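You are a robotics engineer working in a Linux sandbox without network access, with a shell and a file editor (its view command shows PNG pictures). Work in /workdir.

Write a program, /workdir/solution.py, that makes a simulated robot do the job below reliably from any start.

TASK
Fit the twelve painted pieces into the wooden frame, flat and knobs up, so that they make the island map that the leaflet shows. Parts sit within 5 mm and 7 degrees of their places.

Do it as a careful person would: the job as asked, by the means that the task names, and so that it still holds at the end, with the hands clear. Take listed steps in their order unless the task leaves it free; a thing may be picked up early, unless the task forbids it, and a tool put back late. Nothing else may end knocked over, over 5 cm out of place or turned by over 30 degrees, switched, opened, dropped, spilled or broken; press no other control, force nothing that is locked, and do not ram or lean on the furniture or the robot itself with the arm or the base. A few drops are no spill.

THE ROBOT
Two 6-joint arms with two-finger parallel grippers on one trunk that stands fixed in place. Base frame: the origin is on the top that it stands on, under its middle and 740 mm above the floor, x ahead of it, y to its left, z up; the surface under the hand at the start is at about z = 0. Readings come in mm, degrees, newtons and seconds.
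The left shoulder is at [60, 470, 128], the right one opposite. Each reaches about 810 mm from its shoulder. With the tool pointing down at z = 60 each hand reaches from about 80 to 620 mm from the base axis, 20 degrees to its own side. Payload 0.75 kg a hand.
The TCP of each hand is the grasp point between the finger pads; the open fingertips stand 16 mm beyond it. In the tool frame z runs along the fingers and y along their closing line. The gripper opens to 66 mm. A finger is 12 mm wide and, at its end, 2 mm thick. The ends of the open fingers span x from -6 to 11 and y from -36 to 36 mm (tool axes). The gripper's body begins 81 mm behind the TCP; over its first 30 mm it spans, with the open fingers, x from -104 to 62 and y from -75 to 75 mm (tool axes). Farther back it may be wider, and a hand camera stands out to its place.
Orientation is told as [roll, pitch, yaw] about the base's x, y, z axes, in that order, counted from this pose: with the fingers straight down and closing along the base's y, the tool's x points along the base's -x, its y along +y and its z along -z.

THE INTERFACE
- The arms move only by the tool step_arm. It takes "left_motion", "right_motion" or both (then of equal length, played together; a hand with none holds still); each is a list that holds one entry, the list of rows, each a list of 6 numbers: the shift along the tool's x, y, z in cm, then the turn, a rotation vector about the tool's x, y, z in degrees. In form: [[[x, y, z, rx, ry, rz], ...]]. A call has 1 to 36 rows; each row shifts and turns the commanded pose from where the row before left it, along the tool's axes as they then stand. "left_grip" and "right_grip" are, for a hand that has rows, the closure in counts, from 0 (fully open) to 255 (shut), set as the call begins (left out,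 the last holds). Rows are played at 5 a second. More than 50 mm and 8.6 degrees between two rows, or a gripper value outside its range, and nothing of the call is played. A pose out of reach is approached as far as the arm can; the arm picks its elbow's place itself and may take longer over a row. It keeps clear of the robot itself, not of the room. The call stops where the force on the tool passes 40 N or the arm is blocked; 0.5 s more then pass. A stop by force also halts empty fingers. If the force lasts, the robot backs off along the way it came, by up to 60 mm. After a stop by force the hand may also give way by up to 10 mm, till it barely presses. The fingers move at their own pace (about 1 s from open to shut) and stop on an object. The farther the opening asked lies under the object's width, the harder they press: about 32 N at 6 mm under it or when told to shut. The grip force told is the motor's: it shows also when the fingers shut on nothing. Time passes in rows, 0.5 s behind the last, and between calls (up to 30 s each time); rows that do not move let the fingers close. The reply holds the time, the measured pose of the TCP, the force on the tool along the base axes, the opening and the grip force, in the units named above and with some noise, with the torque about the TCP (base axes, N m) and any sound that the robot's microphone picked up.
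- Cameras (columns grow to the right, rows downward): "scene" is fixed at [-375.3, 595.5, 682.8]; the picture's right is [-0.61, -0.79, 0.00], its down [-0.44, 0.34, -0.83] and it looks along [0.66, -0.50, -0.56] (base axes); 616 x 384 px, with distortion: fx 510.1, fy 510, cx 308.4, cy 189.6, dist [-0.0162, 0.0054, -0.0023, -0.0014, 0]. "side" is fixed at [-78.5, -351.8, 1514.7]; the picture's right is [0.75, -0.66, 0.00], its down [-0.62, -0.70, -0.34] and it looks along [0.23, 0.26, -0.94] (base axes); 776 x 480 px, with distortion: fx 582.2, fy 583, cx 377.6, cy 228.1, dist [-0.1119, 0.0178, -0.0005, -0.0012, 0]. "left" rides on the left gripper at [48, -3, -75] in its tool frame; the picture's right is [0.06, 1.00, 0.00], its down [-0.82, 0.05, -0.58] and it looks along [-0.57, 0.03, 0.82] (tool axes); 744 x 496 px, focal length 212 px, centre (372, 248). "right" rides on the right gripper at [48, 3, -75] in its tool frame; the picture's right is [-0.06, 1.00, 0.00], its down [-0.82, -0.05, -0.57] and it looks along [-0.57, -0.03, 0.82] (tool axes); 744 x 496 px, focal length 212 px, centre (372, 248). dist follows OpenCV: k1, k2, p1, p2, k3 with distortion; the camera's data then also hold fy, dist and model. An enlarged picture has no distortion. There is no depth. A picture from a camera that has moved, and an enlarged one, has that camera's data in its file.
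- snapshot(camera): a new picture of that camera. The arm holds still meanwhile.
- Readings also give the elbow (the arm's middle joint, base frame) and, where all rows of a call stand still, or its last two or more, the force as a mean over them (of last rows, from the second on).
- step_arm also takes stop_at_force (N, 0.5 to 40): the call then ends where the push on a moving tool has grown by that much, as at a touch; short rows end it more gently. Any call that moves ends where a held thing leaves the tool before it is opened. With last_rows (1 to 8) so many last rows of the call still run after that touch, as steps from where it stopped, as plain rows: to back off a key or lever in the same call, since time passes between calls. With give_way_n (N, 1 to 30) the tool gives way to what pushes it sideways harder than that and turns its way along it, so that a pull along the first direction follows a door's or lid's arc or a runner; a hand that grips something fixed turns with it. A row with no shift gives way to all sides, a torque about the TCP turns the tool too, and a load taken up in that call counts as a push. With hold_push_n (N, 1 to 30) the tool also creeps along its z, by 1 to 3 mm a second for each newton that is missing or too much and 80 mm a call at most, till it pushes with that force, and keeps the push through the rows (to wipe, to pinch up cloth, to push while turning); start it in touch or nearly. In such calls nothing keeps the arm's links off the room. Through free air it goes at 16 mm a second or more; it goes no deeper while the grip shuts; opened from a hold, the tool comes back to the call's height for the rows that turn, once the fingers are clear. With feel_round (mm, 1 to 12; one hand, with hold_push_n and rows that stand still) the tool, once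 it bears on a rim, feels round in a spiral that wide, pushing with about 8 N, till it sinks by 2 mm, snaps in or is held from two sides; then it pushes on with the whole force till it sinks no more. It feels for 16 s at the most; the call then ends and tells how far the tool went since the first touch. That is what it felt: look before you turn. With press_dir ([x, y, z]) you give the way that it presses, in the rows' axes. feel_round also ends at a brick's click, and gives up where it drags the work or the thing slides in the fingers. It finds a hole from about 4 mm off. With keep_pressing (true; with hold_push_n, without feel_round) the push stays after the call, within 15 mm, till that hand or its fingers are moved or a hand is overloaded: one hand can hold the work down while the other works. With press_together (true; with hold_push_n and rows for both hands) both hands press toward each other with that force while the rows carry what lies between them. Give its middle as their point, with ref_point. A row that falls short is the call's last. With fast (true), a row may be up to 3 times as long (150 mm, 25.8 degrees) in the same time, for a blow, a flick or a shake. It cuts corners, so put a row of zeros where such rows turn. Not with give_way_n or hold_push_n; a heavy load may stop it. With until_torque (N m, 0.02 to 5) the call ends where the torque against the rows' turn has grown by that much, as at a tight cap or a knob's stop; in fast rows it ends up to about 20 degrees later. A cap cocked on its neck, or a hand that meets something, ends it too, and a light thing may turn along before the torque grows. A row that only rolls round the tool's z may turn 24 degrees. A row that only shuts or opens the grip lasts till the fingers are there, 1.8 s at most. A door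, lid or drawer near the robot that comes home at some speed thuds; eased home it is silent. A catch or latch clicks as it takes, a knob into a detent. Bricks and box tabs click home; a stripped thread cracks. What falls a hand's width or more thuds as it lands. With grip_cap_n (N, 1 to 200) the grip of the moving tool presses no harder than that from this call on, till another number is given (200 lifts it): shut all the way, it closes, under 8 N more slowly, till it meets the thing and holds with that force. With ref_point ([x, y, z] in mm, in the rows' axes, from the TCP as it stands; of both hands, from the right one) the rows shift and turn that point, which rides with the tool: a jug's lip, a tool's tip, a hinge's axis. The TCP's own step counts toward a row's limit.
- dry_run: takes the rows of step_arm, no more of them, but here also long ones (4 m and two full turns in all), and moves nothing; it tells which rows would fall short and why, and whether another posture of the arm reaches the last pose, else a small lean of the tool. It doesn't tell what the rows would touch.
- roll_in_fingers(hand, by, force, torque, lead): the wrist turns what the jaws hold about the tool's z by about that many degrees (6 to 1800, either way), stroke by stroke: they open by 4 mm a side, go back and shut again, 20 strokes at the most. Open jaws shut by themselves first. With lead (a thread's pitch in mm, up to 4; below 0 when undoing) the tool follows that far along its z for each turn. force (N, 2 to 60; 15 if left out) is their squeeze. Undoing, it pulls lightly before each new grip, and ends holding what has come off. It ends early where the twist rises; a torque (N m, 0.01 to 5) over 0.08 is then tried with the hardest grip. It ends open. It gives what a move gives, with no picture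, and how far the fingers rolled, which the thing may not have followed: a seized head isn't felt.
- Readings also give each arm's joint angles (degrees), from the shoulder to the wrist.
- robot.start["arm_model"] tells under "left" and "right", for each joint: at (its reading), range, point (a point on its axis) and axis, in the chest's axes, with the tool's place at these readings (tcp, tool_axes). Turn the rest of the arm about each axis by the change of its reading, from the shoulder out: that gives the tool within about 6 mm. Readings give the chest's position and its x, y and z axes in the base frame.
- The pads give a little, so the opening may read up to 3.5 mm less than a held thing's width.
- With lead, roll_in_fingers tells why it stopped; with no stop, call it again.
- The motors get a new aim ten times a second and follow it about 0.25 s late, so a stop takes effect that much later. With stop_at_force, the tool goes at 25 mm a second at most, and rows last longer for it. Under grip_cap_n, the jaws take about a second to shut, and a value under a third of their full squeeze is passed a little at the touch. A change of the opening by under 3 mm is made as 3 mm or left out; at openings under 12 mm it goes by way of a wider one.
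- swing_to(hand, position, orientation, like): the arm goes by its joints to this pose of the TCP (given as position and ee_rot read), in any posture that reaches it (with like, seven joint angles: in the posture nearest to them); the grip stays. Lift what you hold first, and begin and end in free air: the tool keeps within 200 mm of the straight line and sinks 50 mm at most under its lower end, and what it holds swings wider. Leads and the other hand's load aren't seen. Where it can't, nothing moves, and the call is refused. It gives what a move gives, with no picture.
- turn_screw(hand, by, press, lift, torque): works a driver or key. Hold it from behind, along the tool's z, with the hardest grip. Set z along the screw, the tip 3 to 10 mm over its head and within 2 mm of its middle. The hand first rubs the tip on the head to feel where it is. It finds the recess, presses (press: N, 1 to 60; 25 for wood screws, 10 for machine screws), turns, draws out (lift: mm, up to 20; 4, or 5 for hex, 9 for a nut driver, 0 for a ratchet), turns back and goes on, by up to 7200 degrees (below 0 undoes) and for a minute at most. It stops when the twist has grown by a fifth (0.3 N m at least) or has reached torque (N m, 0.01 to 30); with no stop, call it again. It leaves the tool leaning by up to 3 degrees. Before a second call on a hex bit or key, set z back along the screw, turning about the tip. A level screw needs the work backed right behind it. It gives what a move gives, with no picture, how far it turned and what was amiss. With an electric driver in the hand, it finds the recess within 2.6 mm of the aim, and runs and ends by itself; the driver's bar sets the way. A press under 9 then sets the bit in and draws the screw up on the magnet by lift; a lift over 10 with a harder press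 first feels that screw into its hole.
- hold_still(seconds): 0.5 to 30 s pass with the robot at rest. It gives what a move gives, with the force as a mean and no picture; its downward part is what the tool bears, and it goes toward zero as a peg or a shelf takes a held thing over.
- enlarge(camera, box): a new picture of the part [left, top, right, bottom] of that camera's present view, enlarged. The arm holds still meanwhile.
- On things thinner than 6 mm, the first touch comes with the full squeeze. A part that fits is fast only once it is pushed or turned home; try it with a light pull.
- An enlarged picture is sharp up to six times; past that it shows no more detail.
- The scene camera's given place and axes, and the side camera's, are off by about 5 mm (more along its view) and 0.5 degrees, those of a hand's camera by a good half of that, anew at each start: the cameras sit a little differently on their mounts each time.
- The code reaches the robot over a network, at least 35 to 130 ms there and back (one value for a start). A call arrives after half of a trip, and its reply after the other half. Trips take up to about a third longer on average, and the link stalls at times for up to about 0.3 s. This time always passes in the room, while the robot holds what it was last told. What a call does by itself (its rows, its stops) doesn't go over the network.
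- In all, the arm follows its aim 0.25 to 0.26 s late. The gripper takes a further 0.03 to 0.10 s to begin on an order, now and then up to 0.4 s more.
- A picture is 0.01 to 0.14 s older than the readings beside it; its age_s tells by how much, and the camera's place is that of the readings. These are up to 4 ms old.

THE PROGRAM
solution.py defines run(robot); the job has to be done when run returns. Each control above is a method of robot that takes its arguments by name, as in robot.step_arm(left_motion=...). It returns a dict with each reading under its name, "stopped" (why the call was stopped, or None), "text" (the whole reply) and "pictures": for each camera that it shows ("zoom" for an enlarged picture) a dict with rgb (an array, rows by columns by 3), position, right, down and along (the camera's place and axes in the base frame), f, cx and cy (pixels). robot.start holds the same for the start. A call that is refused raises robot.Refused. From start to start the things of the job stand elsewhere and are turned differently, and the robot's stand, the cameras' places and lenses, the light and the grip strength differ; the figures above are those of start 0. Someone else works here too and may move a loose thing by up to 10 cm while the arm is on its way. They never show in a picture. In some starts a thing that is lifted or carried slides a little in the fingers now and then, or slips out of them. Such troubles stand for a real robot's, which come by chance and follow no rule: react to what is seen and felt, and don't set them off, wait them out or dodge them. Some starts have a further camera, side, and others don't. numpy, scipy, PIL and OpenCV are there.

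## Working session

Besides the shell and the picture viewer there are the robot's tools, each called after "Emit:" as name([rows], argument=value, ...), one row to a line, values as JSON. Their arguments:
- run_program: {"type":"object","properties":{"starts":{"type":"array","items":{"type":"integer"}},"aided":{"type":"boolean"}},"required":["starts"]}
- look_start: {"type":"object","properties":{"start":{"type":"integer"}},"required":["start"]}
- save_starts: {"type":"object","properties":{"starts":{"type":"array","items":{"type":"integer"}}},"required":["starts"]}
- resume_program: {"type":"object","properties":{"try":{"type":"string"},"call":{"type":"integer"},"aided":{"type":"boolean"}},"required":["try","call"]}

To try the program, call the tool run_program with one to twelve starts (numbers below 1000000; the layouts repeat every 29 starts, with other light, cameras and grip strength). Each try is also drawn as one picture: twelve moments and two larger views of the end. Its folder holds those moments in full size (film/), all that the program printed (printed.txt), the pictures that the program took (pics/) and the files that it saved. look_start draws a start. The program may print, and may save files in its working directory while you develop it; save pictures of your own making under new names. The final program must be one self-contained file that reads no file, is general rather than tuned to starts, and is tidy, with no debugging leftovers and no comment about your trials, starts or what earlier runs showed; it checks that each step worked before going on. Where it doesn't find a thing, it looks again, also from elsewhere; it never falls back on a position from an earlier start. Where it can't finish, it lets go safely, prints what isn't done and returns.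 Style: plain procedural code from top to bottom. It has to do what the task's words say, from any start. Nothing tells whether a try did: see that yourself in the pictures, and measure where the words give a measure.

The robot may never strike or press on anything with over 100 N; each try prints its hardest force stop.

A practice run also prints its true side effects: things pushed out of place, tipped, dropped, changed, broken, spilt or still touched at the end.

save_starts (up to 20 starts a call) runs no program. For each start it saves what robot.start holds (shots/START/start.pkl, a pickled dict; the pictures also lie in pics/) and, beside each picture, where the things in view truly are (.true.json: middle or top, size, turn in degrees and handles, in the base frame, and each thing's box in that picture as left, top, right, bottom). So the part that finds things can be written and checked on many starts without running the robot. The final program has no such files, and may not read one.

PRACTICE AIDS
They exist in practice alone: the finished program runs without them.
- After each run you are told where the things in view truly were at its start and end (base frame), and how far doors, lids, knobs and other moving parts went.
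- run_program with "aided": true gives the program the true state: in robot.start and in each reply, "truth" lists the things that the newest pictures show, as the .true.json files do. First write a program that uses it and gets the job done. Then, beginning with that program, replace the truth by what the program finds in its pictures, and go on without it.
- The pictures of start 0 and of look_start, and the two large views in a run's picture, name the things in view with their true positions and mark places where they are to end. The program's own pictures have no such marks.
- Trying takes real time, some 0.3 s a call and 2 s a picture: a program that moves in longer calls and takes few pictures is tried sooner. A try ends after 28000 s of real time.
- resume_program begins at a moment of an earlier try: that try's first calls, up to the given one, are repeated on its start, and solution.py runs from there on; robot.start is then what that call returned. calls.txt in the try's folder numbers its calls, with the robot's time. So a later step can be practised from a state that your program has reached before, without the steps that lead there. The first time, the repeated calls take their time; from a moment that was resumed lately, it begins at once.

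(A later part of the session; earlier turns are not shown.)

View /workdir/view/m_scene_a.jpg

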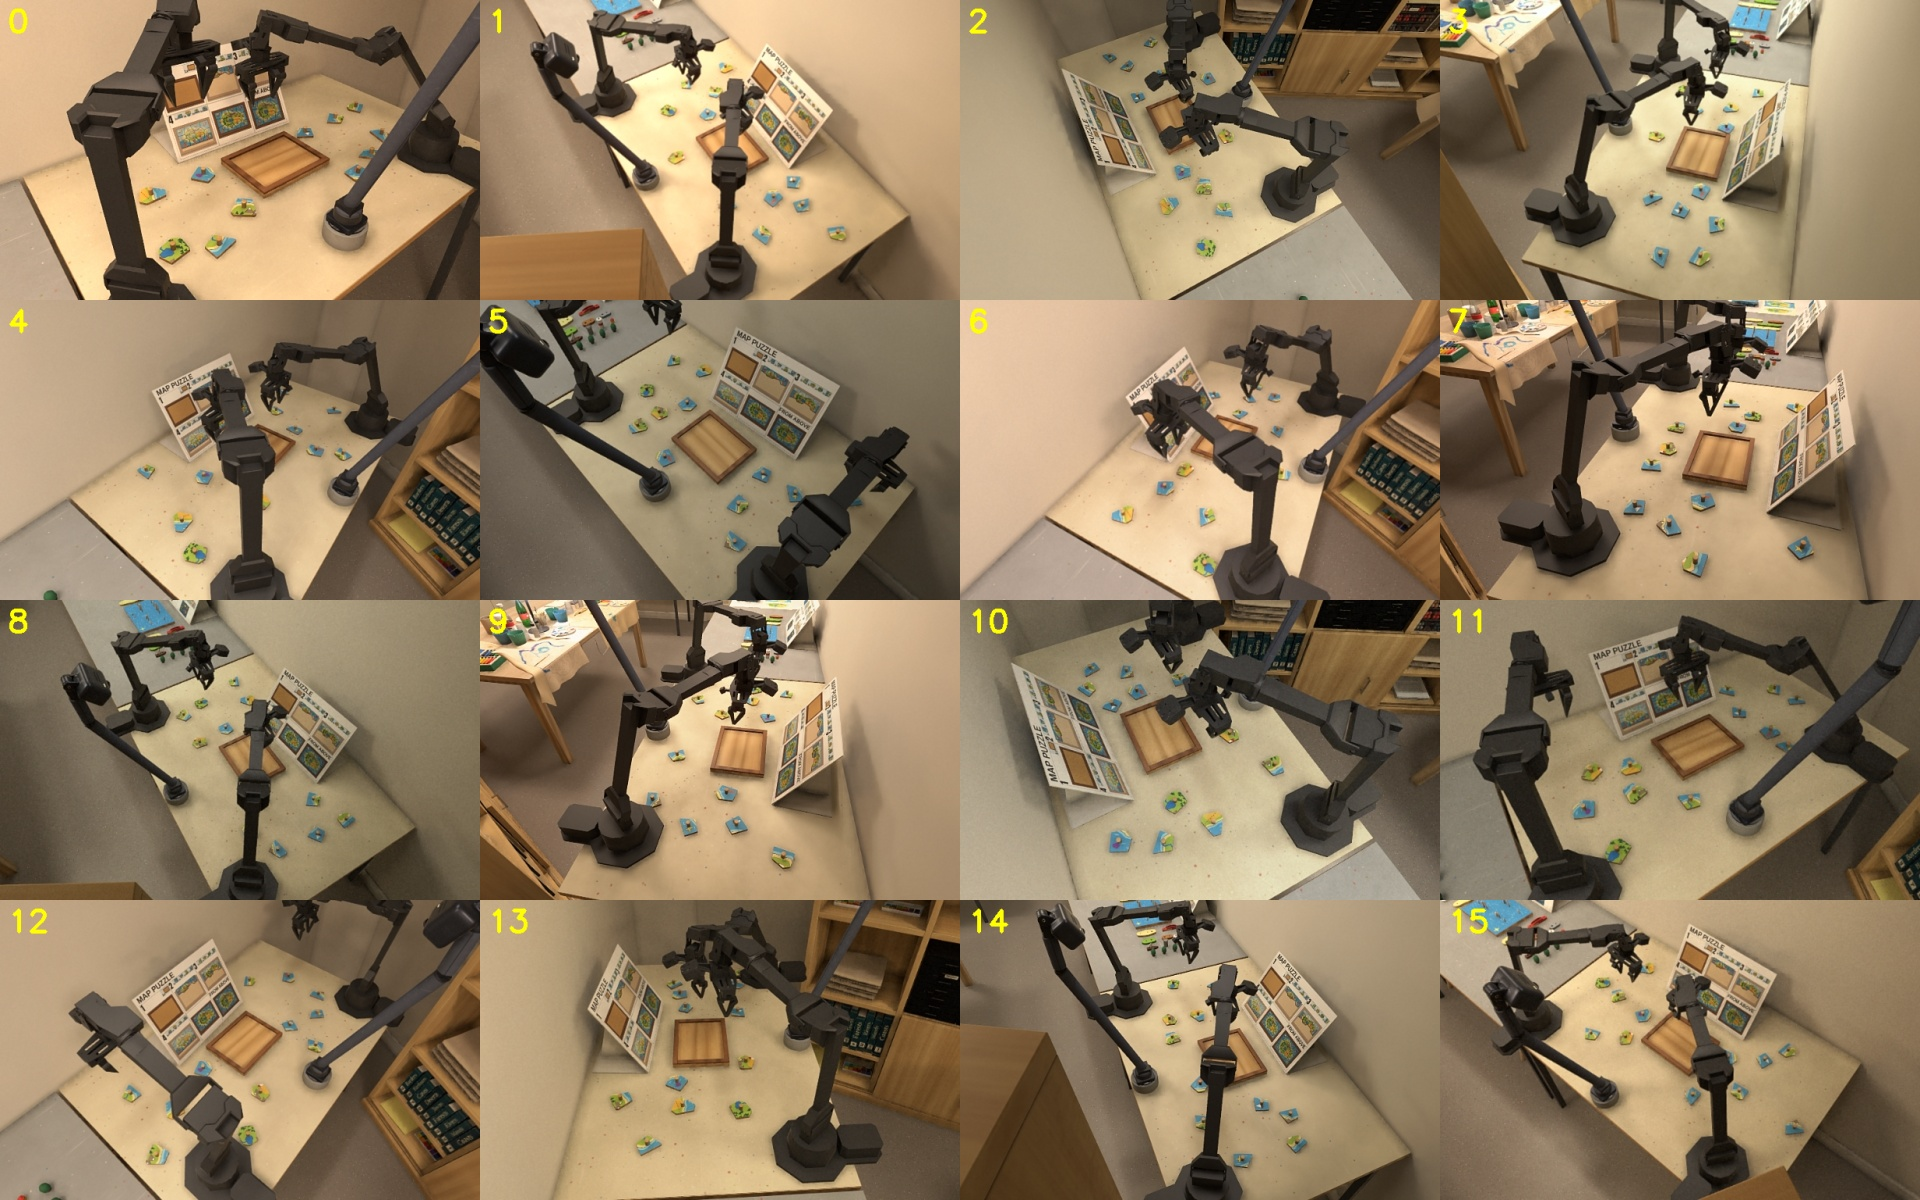

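View /workdir/view/r0.png

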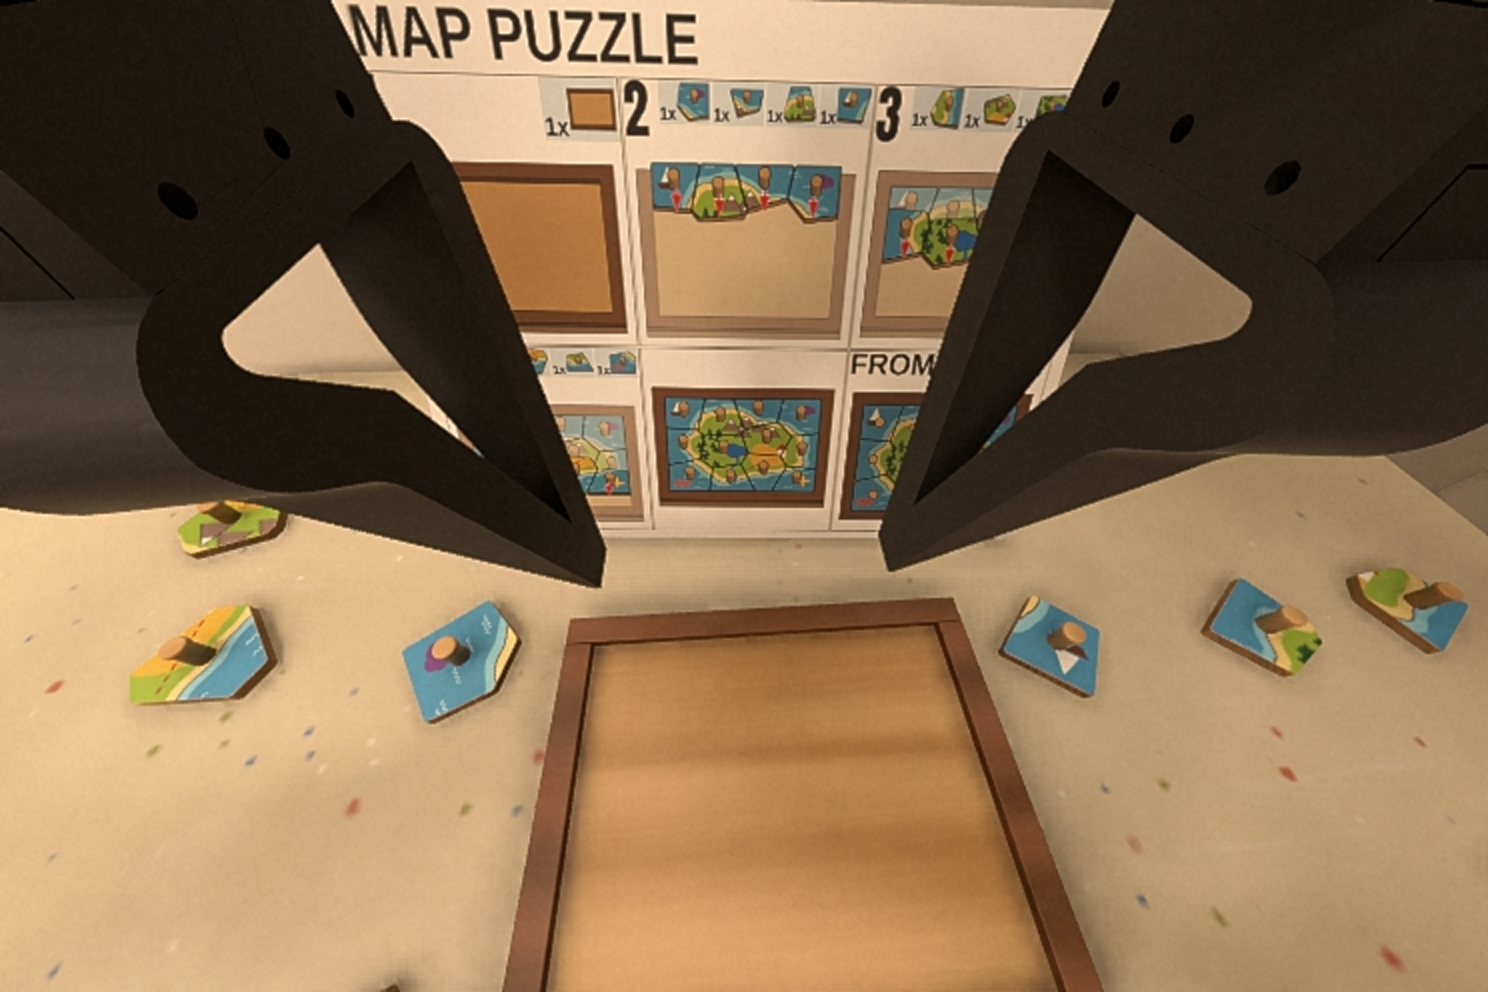

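Emit:
look_start(start=26)

```text
time: 0.0
left_position: [354.9, 219.5, 237.8]
left_ee_rot: [0.6, 0.4, -0.2]
left_force: [0.3, -0.2, 0.2]
left_moment: [-0.02, -0.03, 0.01]
left_finger_gap: 65.9
left_finger_force: 0.1
left_joint angles: [40.4, 5.8, 0.0, 80.9, -0.1, 94.0, 40.2]
left_elbow: [129.1, 412.2, 420.1]
right_position: [346.1, -69.8, 213.1]
right_ee_rot: [-0.7, 0.6, 0.2]
right_force: [-0.6, -0.7, 0.0]
right_moment: [-0.01, -0.04, 0.04]
right_finger_gap: 65.9
right_finger_force: 0.0
right_joint angles: [54.4, 29.7, 0.0, 50.0, 0.1, 101.3, 54.2]
right_elbow: [176.1, -306.9, 358.9]
chest position: [0.1, 0.0, 127.7]
chest axes: [[1.0, -0.0004, 0.0], [0.0004, 1.0, 0.0], [0.0, 0.0, 1.0]]
pictures: runs/003_start26/pics/000_scene.png, runs/003_start26/pics/000_right.png, runs/003_start26/pics/000_left.png, runs/003_start26/pics/000_side.png
```

```bash
cd /workdir; cat > solution.py <<'E'
import numpy as np, pickle, time
def run(robot):
    print(dir(robot))
    print(robot.start.get('truth'))
    r=robot.enlarge(camera='right',box=[310,230,434,313])
    print(r['text']); print({k:(v if k!='rgb' else v.shape) for k,v in r['pictures']['zoom'].items()})
    r=robot.enlarge(camera='right',box=[480,140,560,220])
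    print(r['text']); print({k:(v if k!='rgb' else v.shape) for k,v in r['pictures']['zoom'].items()})
    r=robot.enlarge(camera='side',box=[340,180,500,320])
    print(r['text']); print({k:(v if k!='rgb' else v.shape) for k,v in r['pictures']['zoom'].items()})
    r=robot.step_arm(right_motion=[[[0,0,-2,0,0,0]]*2])
    print(r['text']); print(r.keys(), r['pictures'].keys())
    r=robot.snapshot(camera='right')
    print(r['text']); print(r.keys(), r['pictures'].keys())
    r=robot.dry_run(right_motion=[[[0,0,-20,0,0,0],[-60,0,0,0,0,0]]])
    print(r)
    r=robot.hold_still(seconds=1)
    print(r)
E
```

```text
(no output)
```

Emit:
run_program(starts=[0], aided=true)

```text
start 0: the program ran to its end; ended at 3 s after 7 calls; force stops 0; side effects: none; picture: runs/004_start0/film.png
truly, at the start (base frame, mm): map piece middle [378.0, -249.0, 14.0], turned 56.0 degrees; map piece middle [213.0, 127.0, 14.0], turned -134.0 degrees; map piece middle [212.0, -441.0, 14.0], turned -15.0 degrees; map piece middle [389.0, 131.0, 14.0], turned 35.0 degrees; map piece middle [374.0, -400.0, 14.0], turned -146.0 degrees; map piece middle [200.0, 339.0, 14.0], turned 96.0 degrees; map piece middle [505.0, 339.0, 14.0], turned 92.0 degrees; map piece middle [391.0, -522.0, 14.0], turned -152.0 degrees; map piece middle [126.0, -212.0, 14.0], turned 90.0 degrees; map piece middle [153.0, 248.0, 14.0], turned -76.0 degrees; map piece middle [398.0, 288.0, 14.0], turned -24.0 degrees; map piece middle [170.0, -320.0, 14.0], turned -142.0 degrees; puzzle frame middle [307.0, -60.0, 12.0], turned -90.0 degrees; map puzzle leaflet middle [564.0, -55.0, 133.0], turned -94.0 degrees
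truly, at the end (base frame, mm): map piece middle [378.0, -249.0, 14.0], turned 56.0 degrees; map piece middle [213.0, 127.0, 14.0], turned -134.0 degrees; map piece middle [212.0, -441.0, 14.0], turned -15.0 degrees; map piece middle [389.0, 131.0, 14.0], turned 35.0 degrees; map piece middle [374.0, -400.0, 14.0], turned -146.0 degrees; map piece middle [200.0, 339.0, 14.0], turned 96.0 degrees; map piece middle [505.0, 339.0, 14.0], turned 92.0 degrees; map piece middle [391.0, -522.0, 14.0], turned -152.0 degrees; map piece middle [126.0, -212.0, 14.0], turned 90.0 degrees; map piece middle [153.0, 248.0, 14.0], turned -76.0 degrees; map piece middle [398.0, 288.0, 14.0], turned -24.0 degrees; map piece middle [170.0, -320.0, 14.0], turned -142.0 degrees; puzzle frame middle [307.0, -60.0, 12.0], turned -90.0 degrees; map puzzle leaflet middle [564.0, -55.0, 133.0], turned -94.0 degrees
: 0.1, 'left_joint angles': [49.0, -1.7, 0.0, 74.6, 0.0, 108.0, 48.8], 'left_elbow': [92.8, 432.1, 430.0], 'right_position': [350.6, -42.0, 239.1], 'right_ee_rot': [-0.4, 0.3, 0.2], 'right_force': [-4.6, -6.2, -3.0], 'right_mean force': [-4.08, -6.12, -2.51], 'right_moment': [0.15, -0.07, 0.08], 'right_finger_gap': 65.9, 'right_finger_force': 0.1, 'right_joint angles': [55.8, 45.0, 0.0, 17.0, 0.0, 118.6, 55.6], 'right_elbow': [203.1, -260.0, 298.2], 'chest position': [0.1, -0.1, 128.0], 'chest axes': [[1.0, 0.0, 0.0], [0.0, 1.0, 0.0], [0.0, 0.0, 1.0]], 'truth': [{'name': 'map piece', 'centre': [378.0, -249.0, 14.0], 'size': [54.0, 52.0, 28.0], 'yaw': 56.0, 'tilt': 0, 'foot_top_z': [0.0, 28.0]}, {'name': 'map piece', 'centre': [213.0, 127.0, 14.0], 'size': [64.0, 61.0, 28.0], 'yaw': -134.0, 'tilt': 0, 'foot_top_z': [0.0, 28.0]}, {'name': 'map piece', 'centre': [212.0, -441.0, 14.0],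 'size': [66.0, 50.0, 28.0], 'yaw': -15.0, 'tilt': 0, 'foot_top_z': [0.0, 28.0]}, {'name': 'map piece', 'centre': [389.0, 131.0, 14.0], 'size': [59.0, 60.0, 28.0], 'yaw': 35.0, 'tilt': 0, 'foot_top_z': [0.0, 28.0]}, {'name': 'map piece', 'centre': [374.0, -400.0, 14.0], 'size': [51.0, 63.0, 28.0], 'yaw': -146.0, 'tilt': 0, 'foot_top_z': [0.0, 28.0]}, {'name': 'map piece', 'centre': [200.0, 339.0, 14.0], 'size': [68.0, 59.0, 28.0], 'yaw': 96.0, 'tilt': 0, 'foot_top_z': [0.0, 28.0]}, {'name': 'map piece', 'centre': [505.0, 339.0, 14.0], 'size': [70.0, 58.0, 28.0], 'yaw': 92.0, 'tilt': 0, 'foot_top_z': [0.0, 28.0]}, {'name': 'map piece', 'centre': [391.0, -522.0, 14.0], 'size': [52.0, 62.0, 28.0], 'yaw': -152.0, 'tilt': 0, 'foot_top_z': [0.0, 28.0]}, {'name': 'map piece', 'centre': [126.0, -212.0, 14.0], 'size': [64.0, 58.0, 28.0], 'yaw': 90.0, 'tilt': 0, 'foot_top_z': [0.0, 28.0]}, {'name': 'map piece', 'centre': [153.0, 248.0, 14.0], 'size': [66.0, 50.0, 28.0], 'yaw': -76.0, 'tilt': 0, 'foot_top_z': [0.0, 28.0]}, {'name': 'map piece', 'centre': [398.0, 288.0, 14.0], 'size': [66.0, 69.0, 28.0], 'yaw': -24.0, 'tilt': 0, 'foot_top_z': [0.0, 28.0]}, {'name': 'map piece', 'centre': [170.0, -320.0, 14.0], 'size': [63.0, 46.0, 28.0], 'yaw': -142.0, 'tilt': 0, 'foot_top_z': [0.0, 28.0]}, {'name': 'puzzle frame', 'centre': [307.0, -60.0, 12.0], 'size': [249.0, 195.0, 24.0], 'yaw': -90.0, 'tilt': 0, 'foot_top_z': [0.0, 24.0]}, {'name': 'map puzzle leaflet', 'centre': [564.0, -55.0, 133.0], 'size': [420.0, 193.0, 265.0], 'yaw': -94.0, 'tilt': 0, 'foot_top_z': [0.0, 265.0]}], 'pictures': {}}
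```

```bash
cd /workdir; ls -R runs/004_start0; cut -c1-600 runs/004_start0/printed.txt | grep -v "^left_\|^chest\|elbow"; cat runs/004_start0/calls.txt
```

```text
runs/004_start0:
calls.txt
film
film.png
pics
printed.txt
solution.py

runs/004_start0/film:
00_0s.png
01_0s.png
02_0s.png
03_0s.png
04_0s.png
05_0s.png
06_3s.png
07_3s.png
08_3s.png
09_3s.png
10_3s.png
11_3s.png

runs/004_start0/pics:
000_left.json
000_left.png
000_right.json
000_right.png
000_scene.json
000_scene.png
000_side.json
000_side.png
001_zoom.json
001_zoom.png
002_zoom.json
002_zoom.png
003_zoom.json
003_zoom.png
005_right.json
005_right.png
['Refused', '__class__', '__delattr__', '__dict__', '__dir__', '__doc__', '__eq__', '__firstlineno__', '__format__', '__ge__', '__getattr__', '__getattribute__', '__getstate__', '__gt__', '__hash__', '__init__', '__init_subclass__', '__le__', '__lt__', '__module__', '__ne__', '__new__', '__reduce__', '__reduce_ex__', '__repr__', '__setattr__', '__sizeof__', '__static_attributes__', '__str__', '__subclasshook__', '__weakref__', '_answer', '_n', 'start']
[{'name': 'map piece', 'centre': [378.0, -249.0, 14.0], 'size': [54.0, 52.0, 28.0], 'yaw': 56.0, 'tilt': 0, 'foot_top_z': [0.0, 28.0]}, {'name': 'map piece', 'centre': [213.0, 127.0, 14.0], 'size': [64.0, 61.0, 28.0], 'yaw': -134.0, 'tilt': 0, 'foot_top_z': [0.0, 28.0]}, {'name': 'map piece', 'centre': [212.0, -441.0, 14.0], 'size': [66.0, 50.0, 28.0], 'yaw': -15.0, 'tilt': 0, 'foot_top_z': [0.0, 28.0]}, {'name': 'map piece', 'centre': [389.0, 131.0, 14.0], 'size': [59.0, 60.0, 28.0], 'yaw': 35.0, 'tilt': 0, 'foot_top_z': [0.0, 28.0]}, {'name': 'map piece', 'centre': [374.0, -400.0, 14.0], 'si
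5.98 times; it has an f, cx and cy of its own
{'position': array([303.5, -38.5, 288.5]), 'right': array([ 0.0583,  0.9982, -0.0152]), 'down': array([ 0.8225, -0.0393,  0.5674]), 'along': array([ 0.5657, -0.0456, -0.8234]), 'f': 1268.3, 'cx': 372.0, 'cy': 107.6, 'age_s': 0.1, 'rgb': (496, 744, 3)}
6.20 times; it has an f, cx and cy of its own
{'position': array([303.5, -38.5, 288.5]), 'right': array([ 0.0582,  0.9982, -0.0152]), 'down': array([ 0.8225, -0.0393,  0.5674]), 'along': array([ 0.5657, -0.0456, -0.8234]), 'f': 1315.8, 'cx': -545.6, 'cy': 669.6, 'age_s': 0.099, 'rgb': (496, 744, 3)}
3.41 times; it has an f, cx and cy of its own
{'position': array([ -78.5, -351.8, 1514.7]), 'right': array([ 0.7491, -0.6625,  0.    ]), 'down': array([-0.6221, -0.7034, -0.3438]), 'along': array([ 0.2278,  0.2575, -0.939 ]), 'f': 1987.5, 'cx': 241.4, 'cy': 164.9, 'age_s': 0.12, 'rgb': (481, 776, 3)}
time: 1.3
right_position: [350.5, -42.1, 239.0]
right_ee_rot: [-0.5, 0.3, 0.2]
right_force: [-5.4, -6.5, -2.4]
right_moment: [0.18, -0.1, 0.0]
right_finger_gap: 65.9
right_finger_force: 0.1
right_joint angles: [55.8, 45.0, 0.0, 17.1, 0.0, 118.5, 55.6]
right hand out of reach, approached as far as the arm can: row 2 (row 2: the arm is stretched; short by 17.0 mm and 0.0 degrees)
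right joints allow a turn about the tool's z of: [120.0, -230.0]
taken
dict_keys(['stopped', 'text', 'taken', 'truth', 'pictures']) dict_keys(['right'])
{'stopped': None, 'text': 'right hand would fall short: row 1, 2 (row 1: the arm is stretched; short by 200.0 mm and 0.0 degrees; no clear posture reaches the last pose from here)', 'right hand would fall short': 'row 1, 2 (row 1: the arm is stretched; short by 200.0 mm and 0.0 degrees; no clear posture reaches the last pose from here)', 'truth': [{'name': 'map piece', 'centre': [378.0, -249.0, 14.0], 'size': [54.0, 52.0, 28.0], 'yaw': 56.0, 'tilt': 0, 'foot_top_z': [0.0, 28.0]}, {'name': 'map piece', 'centre': [213.0, 127.0, 14.0], 'size': [64.0, 61.0, 28.0], 'yaw': -134.0, 'tilt': 0, 'foot_t
1 0.1 s enlarge
2 0.2 s enlarge
3 0.3 s enlarge
4 1.3 s step_arm
5 1.4 s snapshot
6 1.4 s dry_run
7 3.0 s hold_still
```

View /workdir/runs/004_start0/film.png

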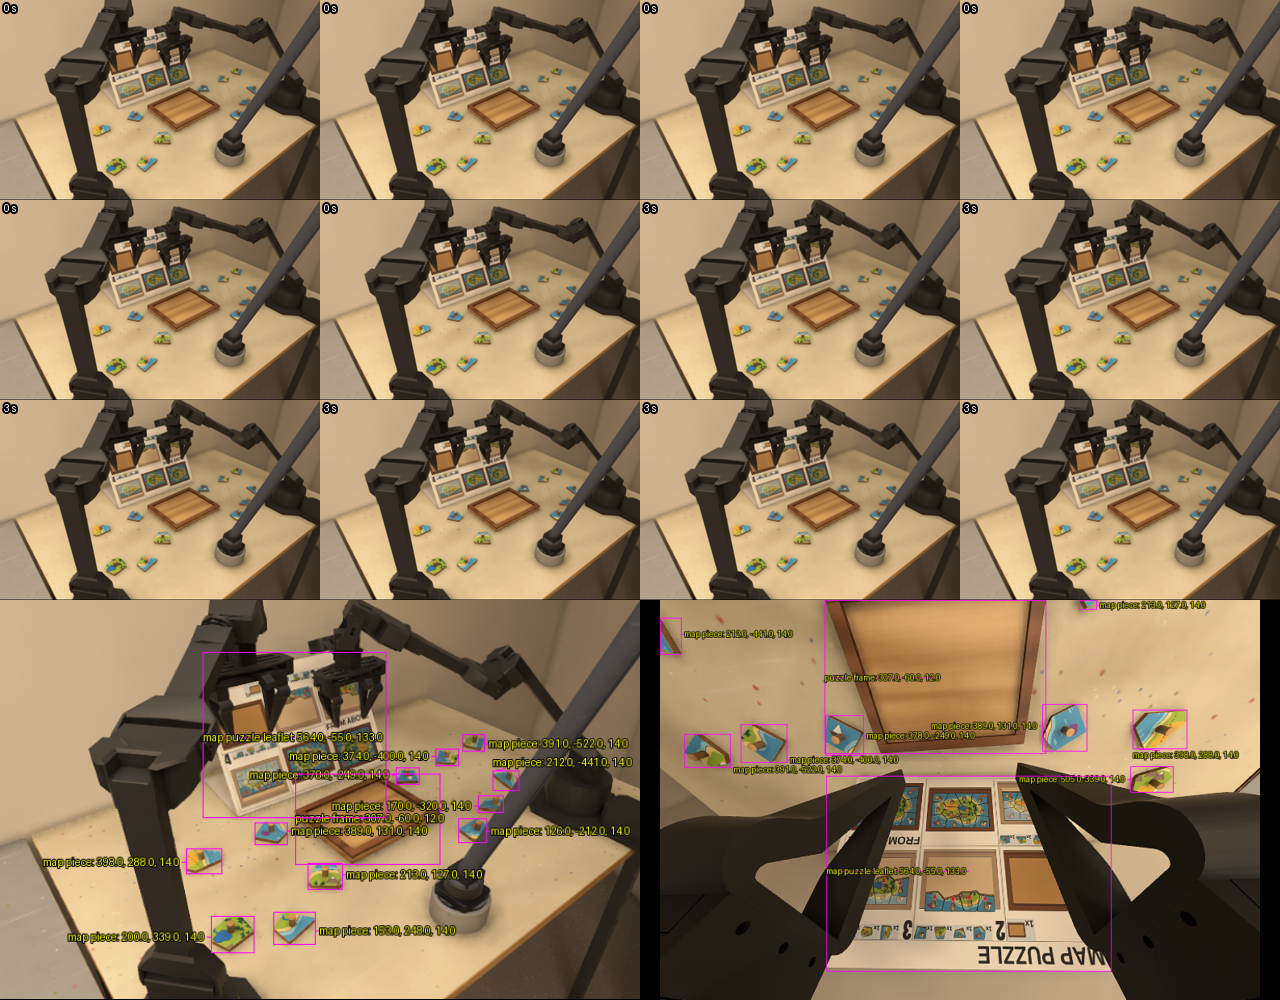

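```bash
cd /workdir; python3 -c "
import cv2,numpy as np
a=[cv2.imread(f'runs/004_start0/pics/00{i}_zoom.png')[::-1,::-1][:480,:744] for i in (1,2,3)]
a[2]=a[2][::-1,::-1]
cv2.imwrite('view/z.png',np.vstack([np.hstack(a[:2]),np.hstack([a[2],a[2]*0])]))
"; cut -c1-300 runs/004_start0/printed.txt | sed -n 9,30p
```

```text
time: 1.3
left_position: [278.8, 218.0, 318.4]
left_ee_rot: [0.7, 0.5, -0.2]
left_force: [0.6, -0.7, 0.5]
left_moment: [0.01, 0.1, -0.02]
left_finger_gap: 65.9
left_finger_force: 0.0
left_joint angles: [49.0, -1.7, 0.0, 74.6, 0.0, 108.0, 48.8]
left_elbow: [92.8, 432.1, 430.0]
right_position: [350.5, -42.1, 239.0]
right_ee_rot: [-0.5, 0.3, 0.2]
right_force: [-5.4, -6.5, -2.4]
right_moment: [0.18, -0.1, 0.0]
right_finger_gap: 65.9
right_finger_force: 0.1
right_joint angles: [55.8, 45.0, 0.0, 17.1, 0.0, 118.5, 55.6]
right_elbow: [203.1, -260.0, 298.2]
right hand out of reach, approached as far as the arm can: row 2 (row 2: the arm is stretched; short by 17.0 mm and 0.0 degrees)
right joints allow a turn about the tool's z of: [120.0, -230.0]
chest position: [0.1, -0.1, 128.0]
chest axes: [[1.0, 0.0, 0.0], [0.0, 1.0, 0.0], [0.0, 0.0, 1.0]]
dict_keys(['stopped', 'text', 'time', 'left_position', 'left_ee_rot', 'left_force', 'left_moment', 'left_finger_gap', 'left_finger_force', 'left_joint angles', 'left_elbow', 'right_position', 'right_ee_rot', 'right_force', 'right_moment', 'right_finger_gap', 'right_finger_force', 'right_joint angles
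```

View /workdir/view/z.png

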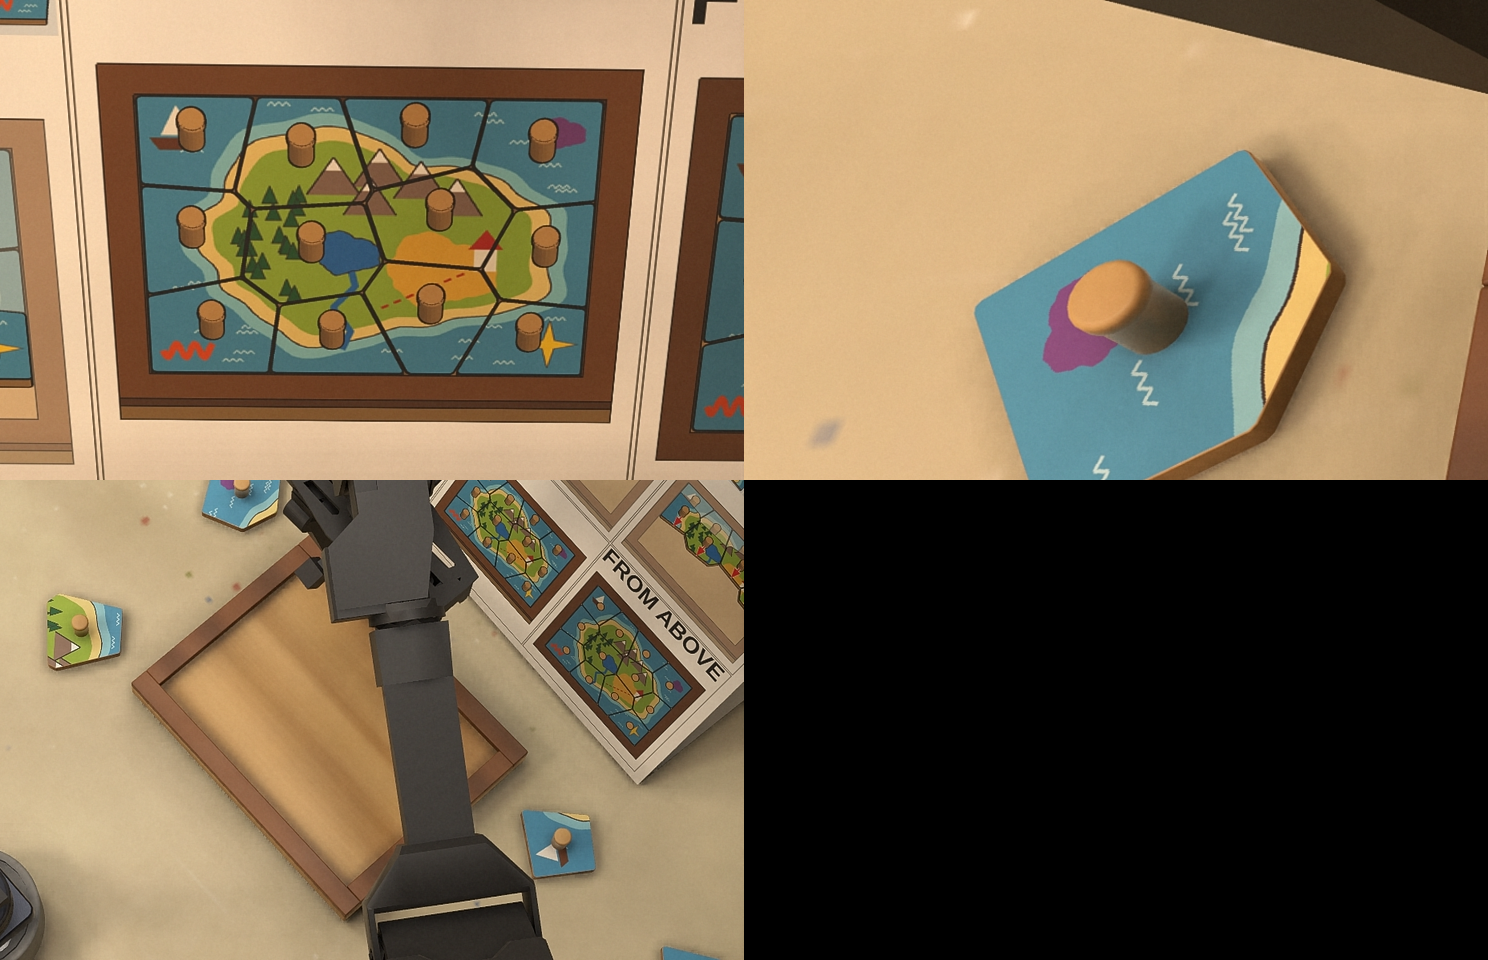

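```bash
cd /workdir; cat > dev/lib0.py <<'E'
import numpy as np, pickle, time
from scipy.spatial.transform import Rotation as Rot
R0=np.diag([-1.,1,-1])
def read_pose(r,h):
    return np.array(r[h+'_position'],float), Rot.from_euler('xyz',r[h+'_ee_rot'],degrees=True).as_matrix()@R0
def ori(yaw,pitch=0,roll=0):
    return Rot.from_euler('xyz',[roll,pitch,yaw],degrees=True).as_matrix()@R0
def rows_to(p,R,p1,R1,step=30,ang=7):
    rv=Rot.from_matrix(R.T@R1).as_rotvec(degrees=True)
    n=int(max(1,np.ceil(np.linalg.norm(p1-p)/step),np.ceil(np.linalg.norm(rv)/ang)))
    rows=[];Rc=R
    for i in range(n):
        rows.append([float(v) for v in list(Rc.T@(p1-p)/n/10)+list(rv/n)])
        Rc=Rc@Rot.from_rotvec(rv/n,degrees=True).as_matrix()
    return rows
LOG=[]
class Arm:
    def __init__(s,robot,h):
        s.robot=robot;s.h=h;s.p,s.R=read_pose(robot.start,h);s.r=robot.start
    def go(s,p=None,R=None,step=30,extra=0,grip=None,quiet=False,**kw):
        p=s.p if p is None else np.array(p,float);R=s.R if R is None else R
        rows=rows_to(s.p,s.R,p,R,step)+[[0.]*6]*extra
        if grip is not None: kw[s.h+'_grip']=grip
        t=time.time()
        for i in range(0,len(rows),36):
            r=s.robot.step_arm(**{s.h+'_motion':[rows[i:i+36]]},**kw)
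        s.p,s.R=p,R;s.r=r
        q,Q=read_pose(r,s.h)
        if not quiet: print(s.h,'cmd',p.round(1),'off',(q-p).round(1),Rot.from_matrix(Q@R.T).as_rotvec(degrees=True).round(1),'F',r[s.h+'_force'],'gap',r[s.h+'_finger_gap'],r['stopped'],[l for l in r['text'].split('\n') if 'reach' in l],'t',r['time'],round(time.time()-t,1))
        return r
    def shot(s,tag,box=None,cam=None):
        cam=cam or s.h
        r=s.robot.snapshot(camera=cam) if box is None else s.robot.enlarge(camera=cam,box=[int(v) for v in box])
        pic=list(r['pictures'].values())[0]
        LOG.append(dict(tag=tag,cam=cam,pic=pic,cmd=(s.p.copy(),s.R.copy()),read={k:v for k,v in s.r.items() if k not in('pictures','text')},truth=r.get('truth')))
        return pic
def proj(pic,P):
    d=np.asarray(P,float)-pic['position']
    z=d@pic['along']
    return np.stack([pic['cx']+pic['f']*(d@pic['right'])/z,pic['cy']+pic['f']*(d@pic['down'])/z],-1)
def dump():
    pickle.dump(LOG,open('log.pkl','wb'))
E
cat dev/lib0.py > solution.py; cat >> solution.py <<'E'
def run(robot):
    import os; print(os.getcwd())
    a=Arm(robot,'right'); b=Arm(robot,'left')
    for i in range(3): a.go()
    b.go([250,400,250],ori(0))
    a.go([330,-60,150],ori(0)); a.shot('f0')
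    for i in range(2): a.go()
    a.go([300,-60,110]); a.shot('f1')
    a.go([300,-60,70]); a.shot('f2')
    for d in ([1,0,0],)*4+([-1,0,0],)*6+([0,1,0],)*4+([0,-1,0],)*6+([0,0,-1],)*4+([0,0,1],)*6:
        a.go(a.p+d); a.shot('s')
    a.go([300,-60,150]); a.shot('f3')
    for yaw in (-45,-90,45,90):
        a.go([300,-60,150],ori(yaw)); a.shot('f4')
    a.go([300,-60,150],ori(0),grip=200); a.shot('g')
    a.go(grip=255,extra=3); a.shot('g')
    dump()
E
```

```text
(no output)
```

Emit:
run_program(starts=[0])

```text
start 0: the program ran to its end; ended at 54 s after 86 calls; force stops 0; side effects: none; picture: runs/005_start0/film.png
truly, at the start (base frame, mm): map piece middle [378.0, -249.0, 14.0], turned 56.0 degrees; map piece middle [213.0, 127.0, 14.0], turned -134.0 degrees; map piece middle [212.0, -441.0, 14.0], turned -15.0 degrees; map piece middle [389.0, 131.0, 14.0], turned 35.0 degrees; map piece middle [374.0, -400.0, 14.0], turned -146.0 degrees; map piece middle [200.0, 339.0, 14.0], turned 96.0 degrees; map piece middle [505.0, 339.0, 14.0], turned 92.0 degrees; map piece middle [391.0, -522.0, 14.0], turned -152.0 degrees; map piece middle [126.0, -212.0, 14.0], turned 90.0 degrees; map piece middle [153.0, 248.0, 14.0], turned -76.0 degrees; map piece middle [398.0, 288.0, 14.0], turned -24.0 degrees; map piece middle [170.0, -320.0, 14.0], turned -142.0 degrees; puzzle frame middle [307.0, -60.0, 12.0], turned -90.0 degrees; map puzzle leaflet middle [564.0, -55.0, 133.0], turned -94.0 degrees
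truly, at the end (base frame, mm): map piece middle [378.0, -249.0, 14.0], turned 56.0 degrees; map piece middle [213.0, 127.0, 14.0], turned -134.0 degrees; map piece middle [212.0, -441.0, 14.0], turned -15.0 degrees; map piece middle [389.0, 131.0, 14.0], turned 35.0 degrees; map piece middle [374.0, -400.0, 14.0], turned -146.0 degrees; map piece middle [200.0, 339.0, 14.0], turned 96.0 degrees; map piece middle [505.0, 339.0, 14.0], turned 92.0 degrees; map piece middle [391.0, -522.0, 14.0], turned -152.0 degrees; map piece middle [126.0, -212.0, 14.0], turned 90.0 degrees; map piece middle [153.0, 248.0, 14.0], turned -76.0 degrees; map piece middle [398.0, 288.0, 14.0], turned -24.0 degrees; map piece middle [170.0, -320.0, 14.0], turned -142.0 degrees; puzzle frame middle [307.0, -60.0, 12.0], turned -90.0 degrees; map puzzle leaflet middle [564.0, -55.0, 133.0], turned -94.0 degrees; model tree middle [227.0, 738.0, 22.0], turned -90.0 degrees; model tree middle [287.0, 738.0, 22.0], turned -90.0 degrees
0.3 -0.2  0. ] F [-1.6, -3.8, 0.0] gap 65.9 None [] t 23.0 0.2
right cmd [298. -58.  70.] off [1.2 0.6 2.3] [ 0.3 -0.2  0. ] F [-0.1, 1.1, 0.6] gap 65.9 None [] t 23.9 0.2
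right cmd [298. -59.  70.] off [0.8 1.  1.8] [ 0.2 -0.1  0. ] F [2.5, 4.4, 2.6] gap 65.9 None [] t 24.7 0.2
right cmd [298. -60.  70.] off [0.4 1.4 0.3] [ 0.1 -0.1  0. ] F [2.5, 5.2, 0.3] gap 65.9 None [] t 25.6 0.2
right cmd [298. -61.  70.] off [-0.5  0.7 -1.2] [-0.1  0.1  0.1] F [3.4, 6.6, 0.8] gap 65.9 None [] t 26.5 0.2
right cmd [298. -62.  70.] off [-0.5  1.6 -1.3] [-0.1  0.1  0.1] F [3.3, 5.6, 1.0] gap 65.9 None [] t 27.4 0.2
right cmd [298. -62.  69.] off [-0.7  1.4 -1.3] [-0.2  0.1  0.1] F [3.4, 6.7, 1.0] gap 65.9 None [] t 28.3 0.2
right cmd [298. -62.  68.] off [-0.4  1.9 -0.4] [0.  0.  0.2] F [3.5, 6.0, 0.8] gap 65.9 None [] t 29.2 0.2
right cmd [298. -62.  67.] off [-0.6  1.2 -0.4] [-0.1  0.1  0.2] F [2.8, 5.4, 0.8] gap 65.9 None [] t 30.1 0.2
right cmd [298. -62.  66.] off [-0.6  1.2  0.2] [0.  0.  0.2] F [2.0, 4.9, 1.1] gap 65.9 None [] t 30.9 0.2
right cmd [298. -62.  67.] off [-0.6  1.1 -0.8] [0.  0.  0.2] F [1.4, 2.8, 0.2] gap 65.9 None [] t 31.8 0.2
right cmd [298. -62.  68.] off [-0.6  1.  -1.8] [0.  0.  0.2] F [0.5, 1.3, -0.6] gap 65.9 None [] t 32.7 0.2
right cmd [298. -62.  69.] off [-0.9  0.6 -2.8] [-0.2  0.1  0.2] F [-0.4, 0.3, -1.4] gap 65.9 None [] t 33.6 0.2
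right cmd [298. -62.  70.] off [-0.9  0.5 -3.7] [-0.2  0.1  0.2] F [0.8, 1.7, -1.8] gap 65.9 None [] t 34.5 0.2
right cmd [298. -62.  71.] off [-1.1  0.2 -4.6] [-0.2  0.2  0.2] F [0.9, 2.3, -2.4] gap 65.9 None [] t 35.4 0.2
right cmd [298. -62.  72.] off [-1.3 -0.6 -5.3] [-0.4  0.3  0.2] F [-0.1, 0.4, -2.9] gap 65.9 None [] t 36.3 0.2
right cmd [300. -60. 150.] off [ -2.   -0.9 -11.5] [-1.   0.6  0.1] F [-0.1, 1.8, -3.1] gap 65.9 None [] t 37.6 0.3
right cmd [300. -60. 150.] off [-0.8 -0.6 -7.9] [-0.9  0.5  0.5] F [3.0, 4.9, 0.2] gap 65.9 None [] t 39.7 0.5
right cmd [300. -60. 150.] off [-0.9 -0.5 -7.3] [-0.8  0.4  0.2] F [0.4, -1.5, -3.3] gap 65.9 None [] t 41.8 0.5
right cmd [300. -60. 150.] off [-0.6  0.2 -5. ] [-0.6  0.4 -0.1] F [0.1, 0.9, -1.6] gap 65.9 None [] t 46.4 1.1
right cmd [300. -60. 150.] off [-0.5  0.2 -4.7] [-0.6  0.3 -0.1] F [2.7, 6.0, 0.2] gap 65.9 None [] t 48.5 0.5
right cmd [300. -60. 150.] off [ 0.3  0.5 -4.5] [-0.4  0.1  0.3] F [6.1, 9.6, 1.4] gap 14.3 None [] t 51.8 0.8
right cmd [300. -60. 150.] off [-0.5  0.2 -4.1] [-0.4  0.3  0.3] F [0.6, 0.2, -1.6] gap 0.0 None [] t 53.5 0.4
```

```bash
cd /workdir; head -26 runs/005_start0/printed.txt; ls runs/005_start0; python3 -c "
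import pickle,cv2,numpy as np
L=pickle.load(open('runs/005_start0/log.pkl','rb'))
ims=[L[i]['pic']['rgb'][...,::-1] for i in (0,2,-6,-2)]
cv2.imwrite('view/z.jpg',np.vstack([np.hstack(ims[:2]),np.hstack(ims[2:])]))
"
```

```text
/workdir/runs/005_start0
right cmd [350.6 -42.2 212.9] off [0.  0.1 0. ] [-0.  -0.   0.1] F [1.0, -0.4, -0.2] gap 65.9 None [] t 0.8 0.2
right cmd [350.6 -42.2 212.9] off [0.  0.1 0. ] [ 0.1  0.  -0. ] F [0.2, 0.1, 0.2] gap 65.9 None [] t 1.6 0.2
right cmd [350.6 -42.2 212.9] off [0.  0.1 0. ] [ 0.1  0.  -0. ] F [0.2, -0.4, 0.3] gap 65.9 None [] t 2.4 0.2
left cmd [250. 400. 250.] off [ 0.7 -1.7  1. ] [-0.1  0.2  0.1] F [3.4, -1.2, 3.8] gap 65.9 None [] t 4.5 0.4
right cmd [330. -60. 150.] off [ 0.6  1.1 -7.6] [-1.   0.6  0. ] F [6.3, 10.1, 0.4] gap 65.9 None [] t 5.7 0.2
right cmd [330. -60. 150.] off [ 0.4  0.9 -7.7] [-1.   0.6  0. ] F [7.3, 11.3, 3.0] gap 65.9 None [] t 6.5 0.2
right cmd [330. -60. 150.] off [ 0.4  0.8 -7.6] [-1.   0.6  0. ] F [6.7, 10.0, 2.0] gap 65.9 None [] t 7.3 0.2
right cmd [300. -60. 110.] off [ 0.5  1.1 -6.8] [-0.9  0.4  0.1] F [5.1, 9.7, 0.0] gap 65.9 None [] t 8.4 0.3
right cmd [300. -60.  70.] off [0.8 1.9 8.7] [ 0.7 -0.4  0.1] F [0.7, 1.1, 3.2] gap 65.9 None [] t 9.5 0.2
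right cmd [301. -60.  70.] off [0.1 1.9 7.9] [ 0.7 -0.5  0.1] F [1.0, 0.4, 3.3] gap 65.9 None [] t 10.4 0.2
right cmd [302. -60.  70.] off [-0.9  1.5  6.3] [ 0.5 -0.4  0.2] F [0.0, -1.0, 2.2] gap 65.9 None [] t 11.3 0.2
right cmd [303. -60.  70.] off [-0.9  0.7  4.2] [ 0.4 -0.3  0.1] F [-2.5, -2.5, 1.3] gap 65.9 None [] t 12.2 0.2
right cmd [304. -60.  70.] off [-1.4  0.4  3.3] [ 0.3 -0.2  0.1] F [-2.5, -4.1, 0.5] gap 65.9 None [] t 13.2 0.2
right cmd [303. -60.  70.] off [-0.3  0.4  3.2] [ 0.3 -0.2  0.1] F [-0.9, -0.8, 1.6] gap 65.9 None [] t 14.1 0.2
right cmd [302. -60.  70.] off [0.8 0.6 3.1] [ 0.3 -0.2  0.1] F [1.2, 2.8, 1.9] gap 65.9 None [] t 14.9 0.2
right cmd [301. -60.  70.] off [1.8 0.5 3. ] [ 0.3 -0.2  0.1] F [2.2, 1.7, 2.1] gap 65.9 None [] t 15.8 0.2
right cmd [300. -60.  70.] off [2.7 0.5 2.8] [ 0.3 -0.2  0.1] F [0.3, 0.6, 1.2] gap 65.9 None [] t 16.7 0.2
right cmd [299. -60.  70.] off [2.6 1.  2.8] [ 0.3 -0.2  0. ] F [2.5, 3.3, 1.3] gap 65.9 None [] t 17.6 0.2
right cmd [298. -60.  70.] off [2.5 0.9 2.4] [ 0.2 -0.1  0. ] F [2.4, 3.7, 2.6] gap 65.9 None [] t 18.5 0.2
right cmd [298. -59.  70.] off [ 2.4 -0.4  1.7] [ 0.2 -0.1  0. ] F [2.2, 2.0, 1.0] gap 65.9 None [] t 19.4 0.2
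right cmd [298. -58.  70.] off [ 2.  -1.   1.5] [ 0.2 -0.1  0. ] F [-1.1, -1.7, 0.5] gap 65.9 None [] t 20.3 0.2
right cmd [298. -57.  70.] off [ 1.5 -1.7  1.6] [ 0.2 -0.1  0. ] F [-2.8, -5.9, -0.9] gap 65.9 None [] t 21.2 0.2
right cmd [298. -56.  70.] off [ 1.5 -1.7  2.3] [ 0.3 -0.2  0. ] F [-4.1, -7.1, -0.9] gap 65.9 None [] t 22.1 0.2
right cmd [298. -57.  70.] off [ 1.2 -0.4  2.3] [ 0.3 -0.2  0. ] F [-1.6, -3.8, 0.0] gap 65.9 None [] t 23.0 0.2
right cmd [298. -58.  70.] off [1.2 0.6 2.3] [ 0.3 -0.2  0. ] F [-0.1, 1.1, 0.6] gap 65.9 None [] t 23.9 0.2
calls.txt
film
film.png
log.pkl
pics
printed.txt
solution.py
```

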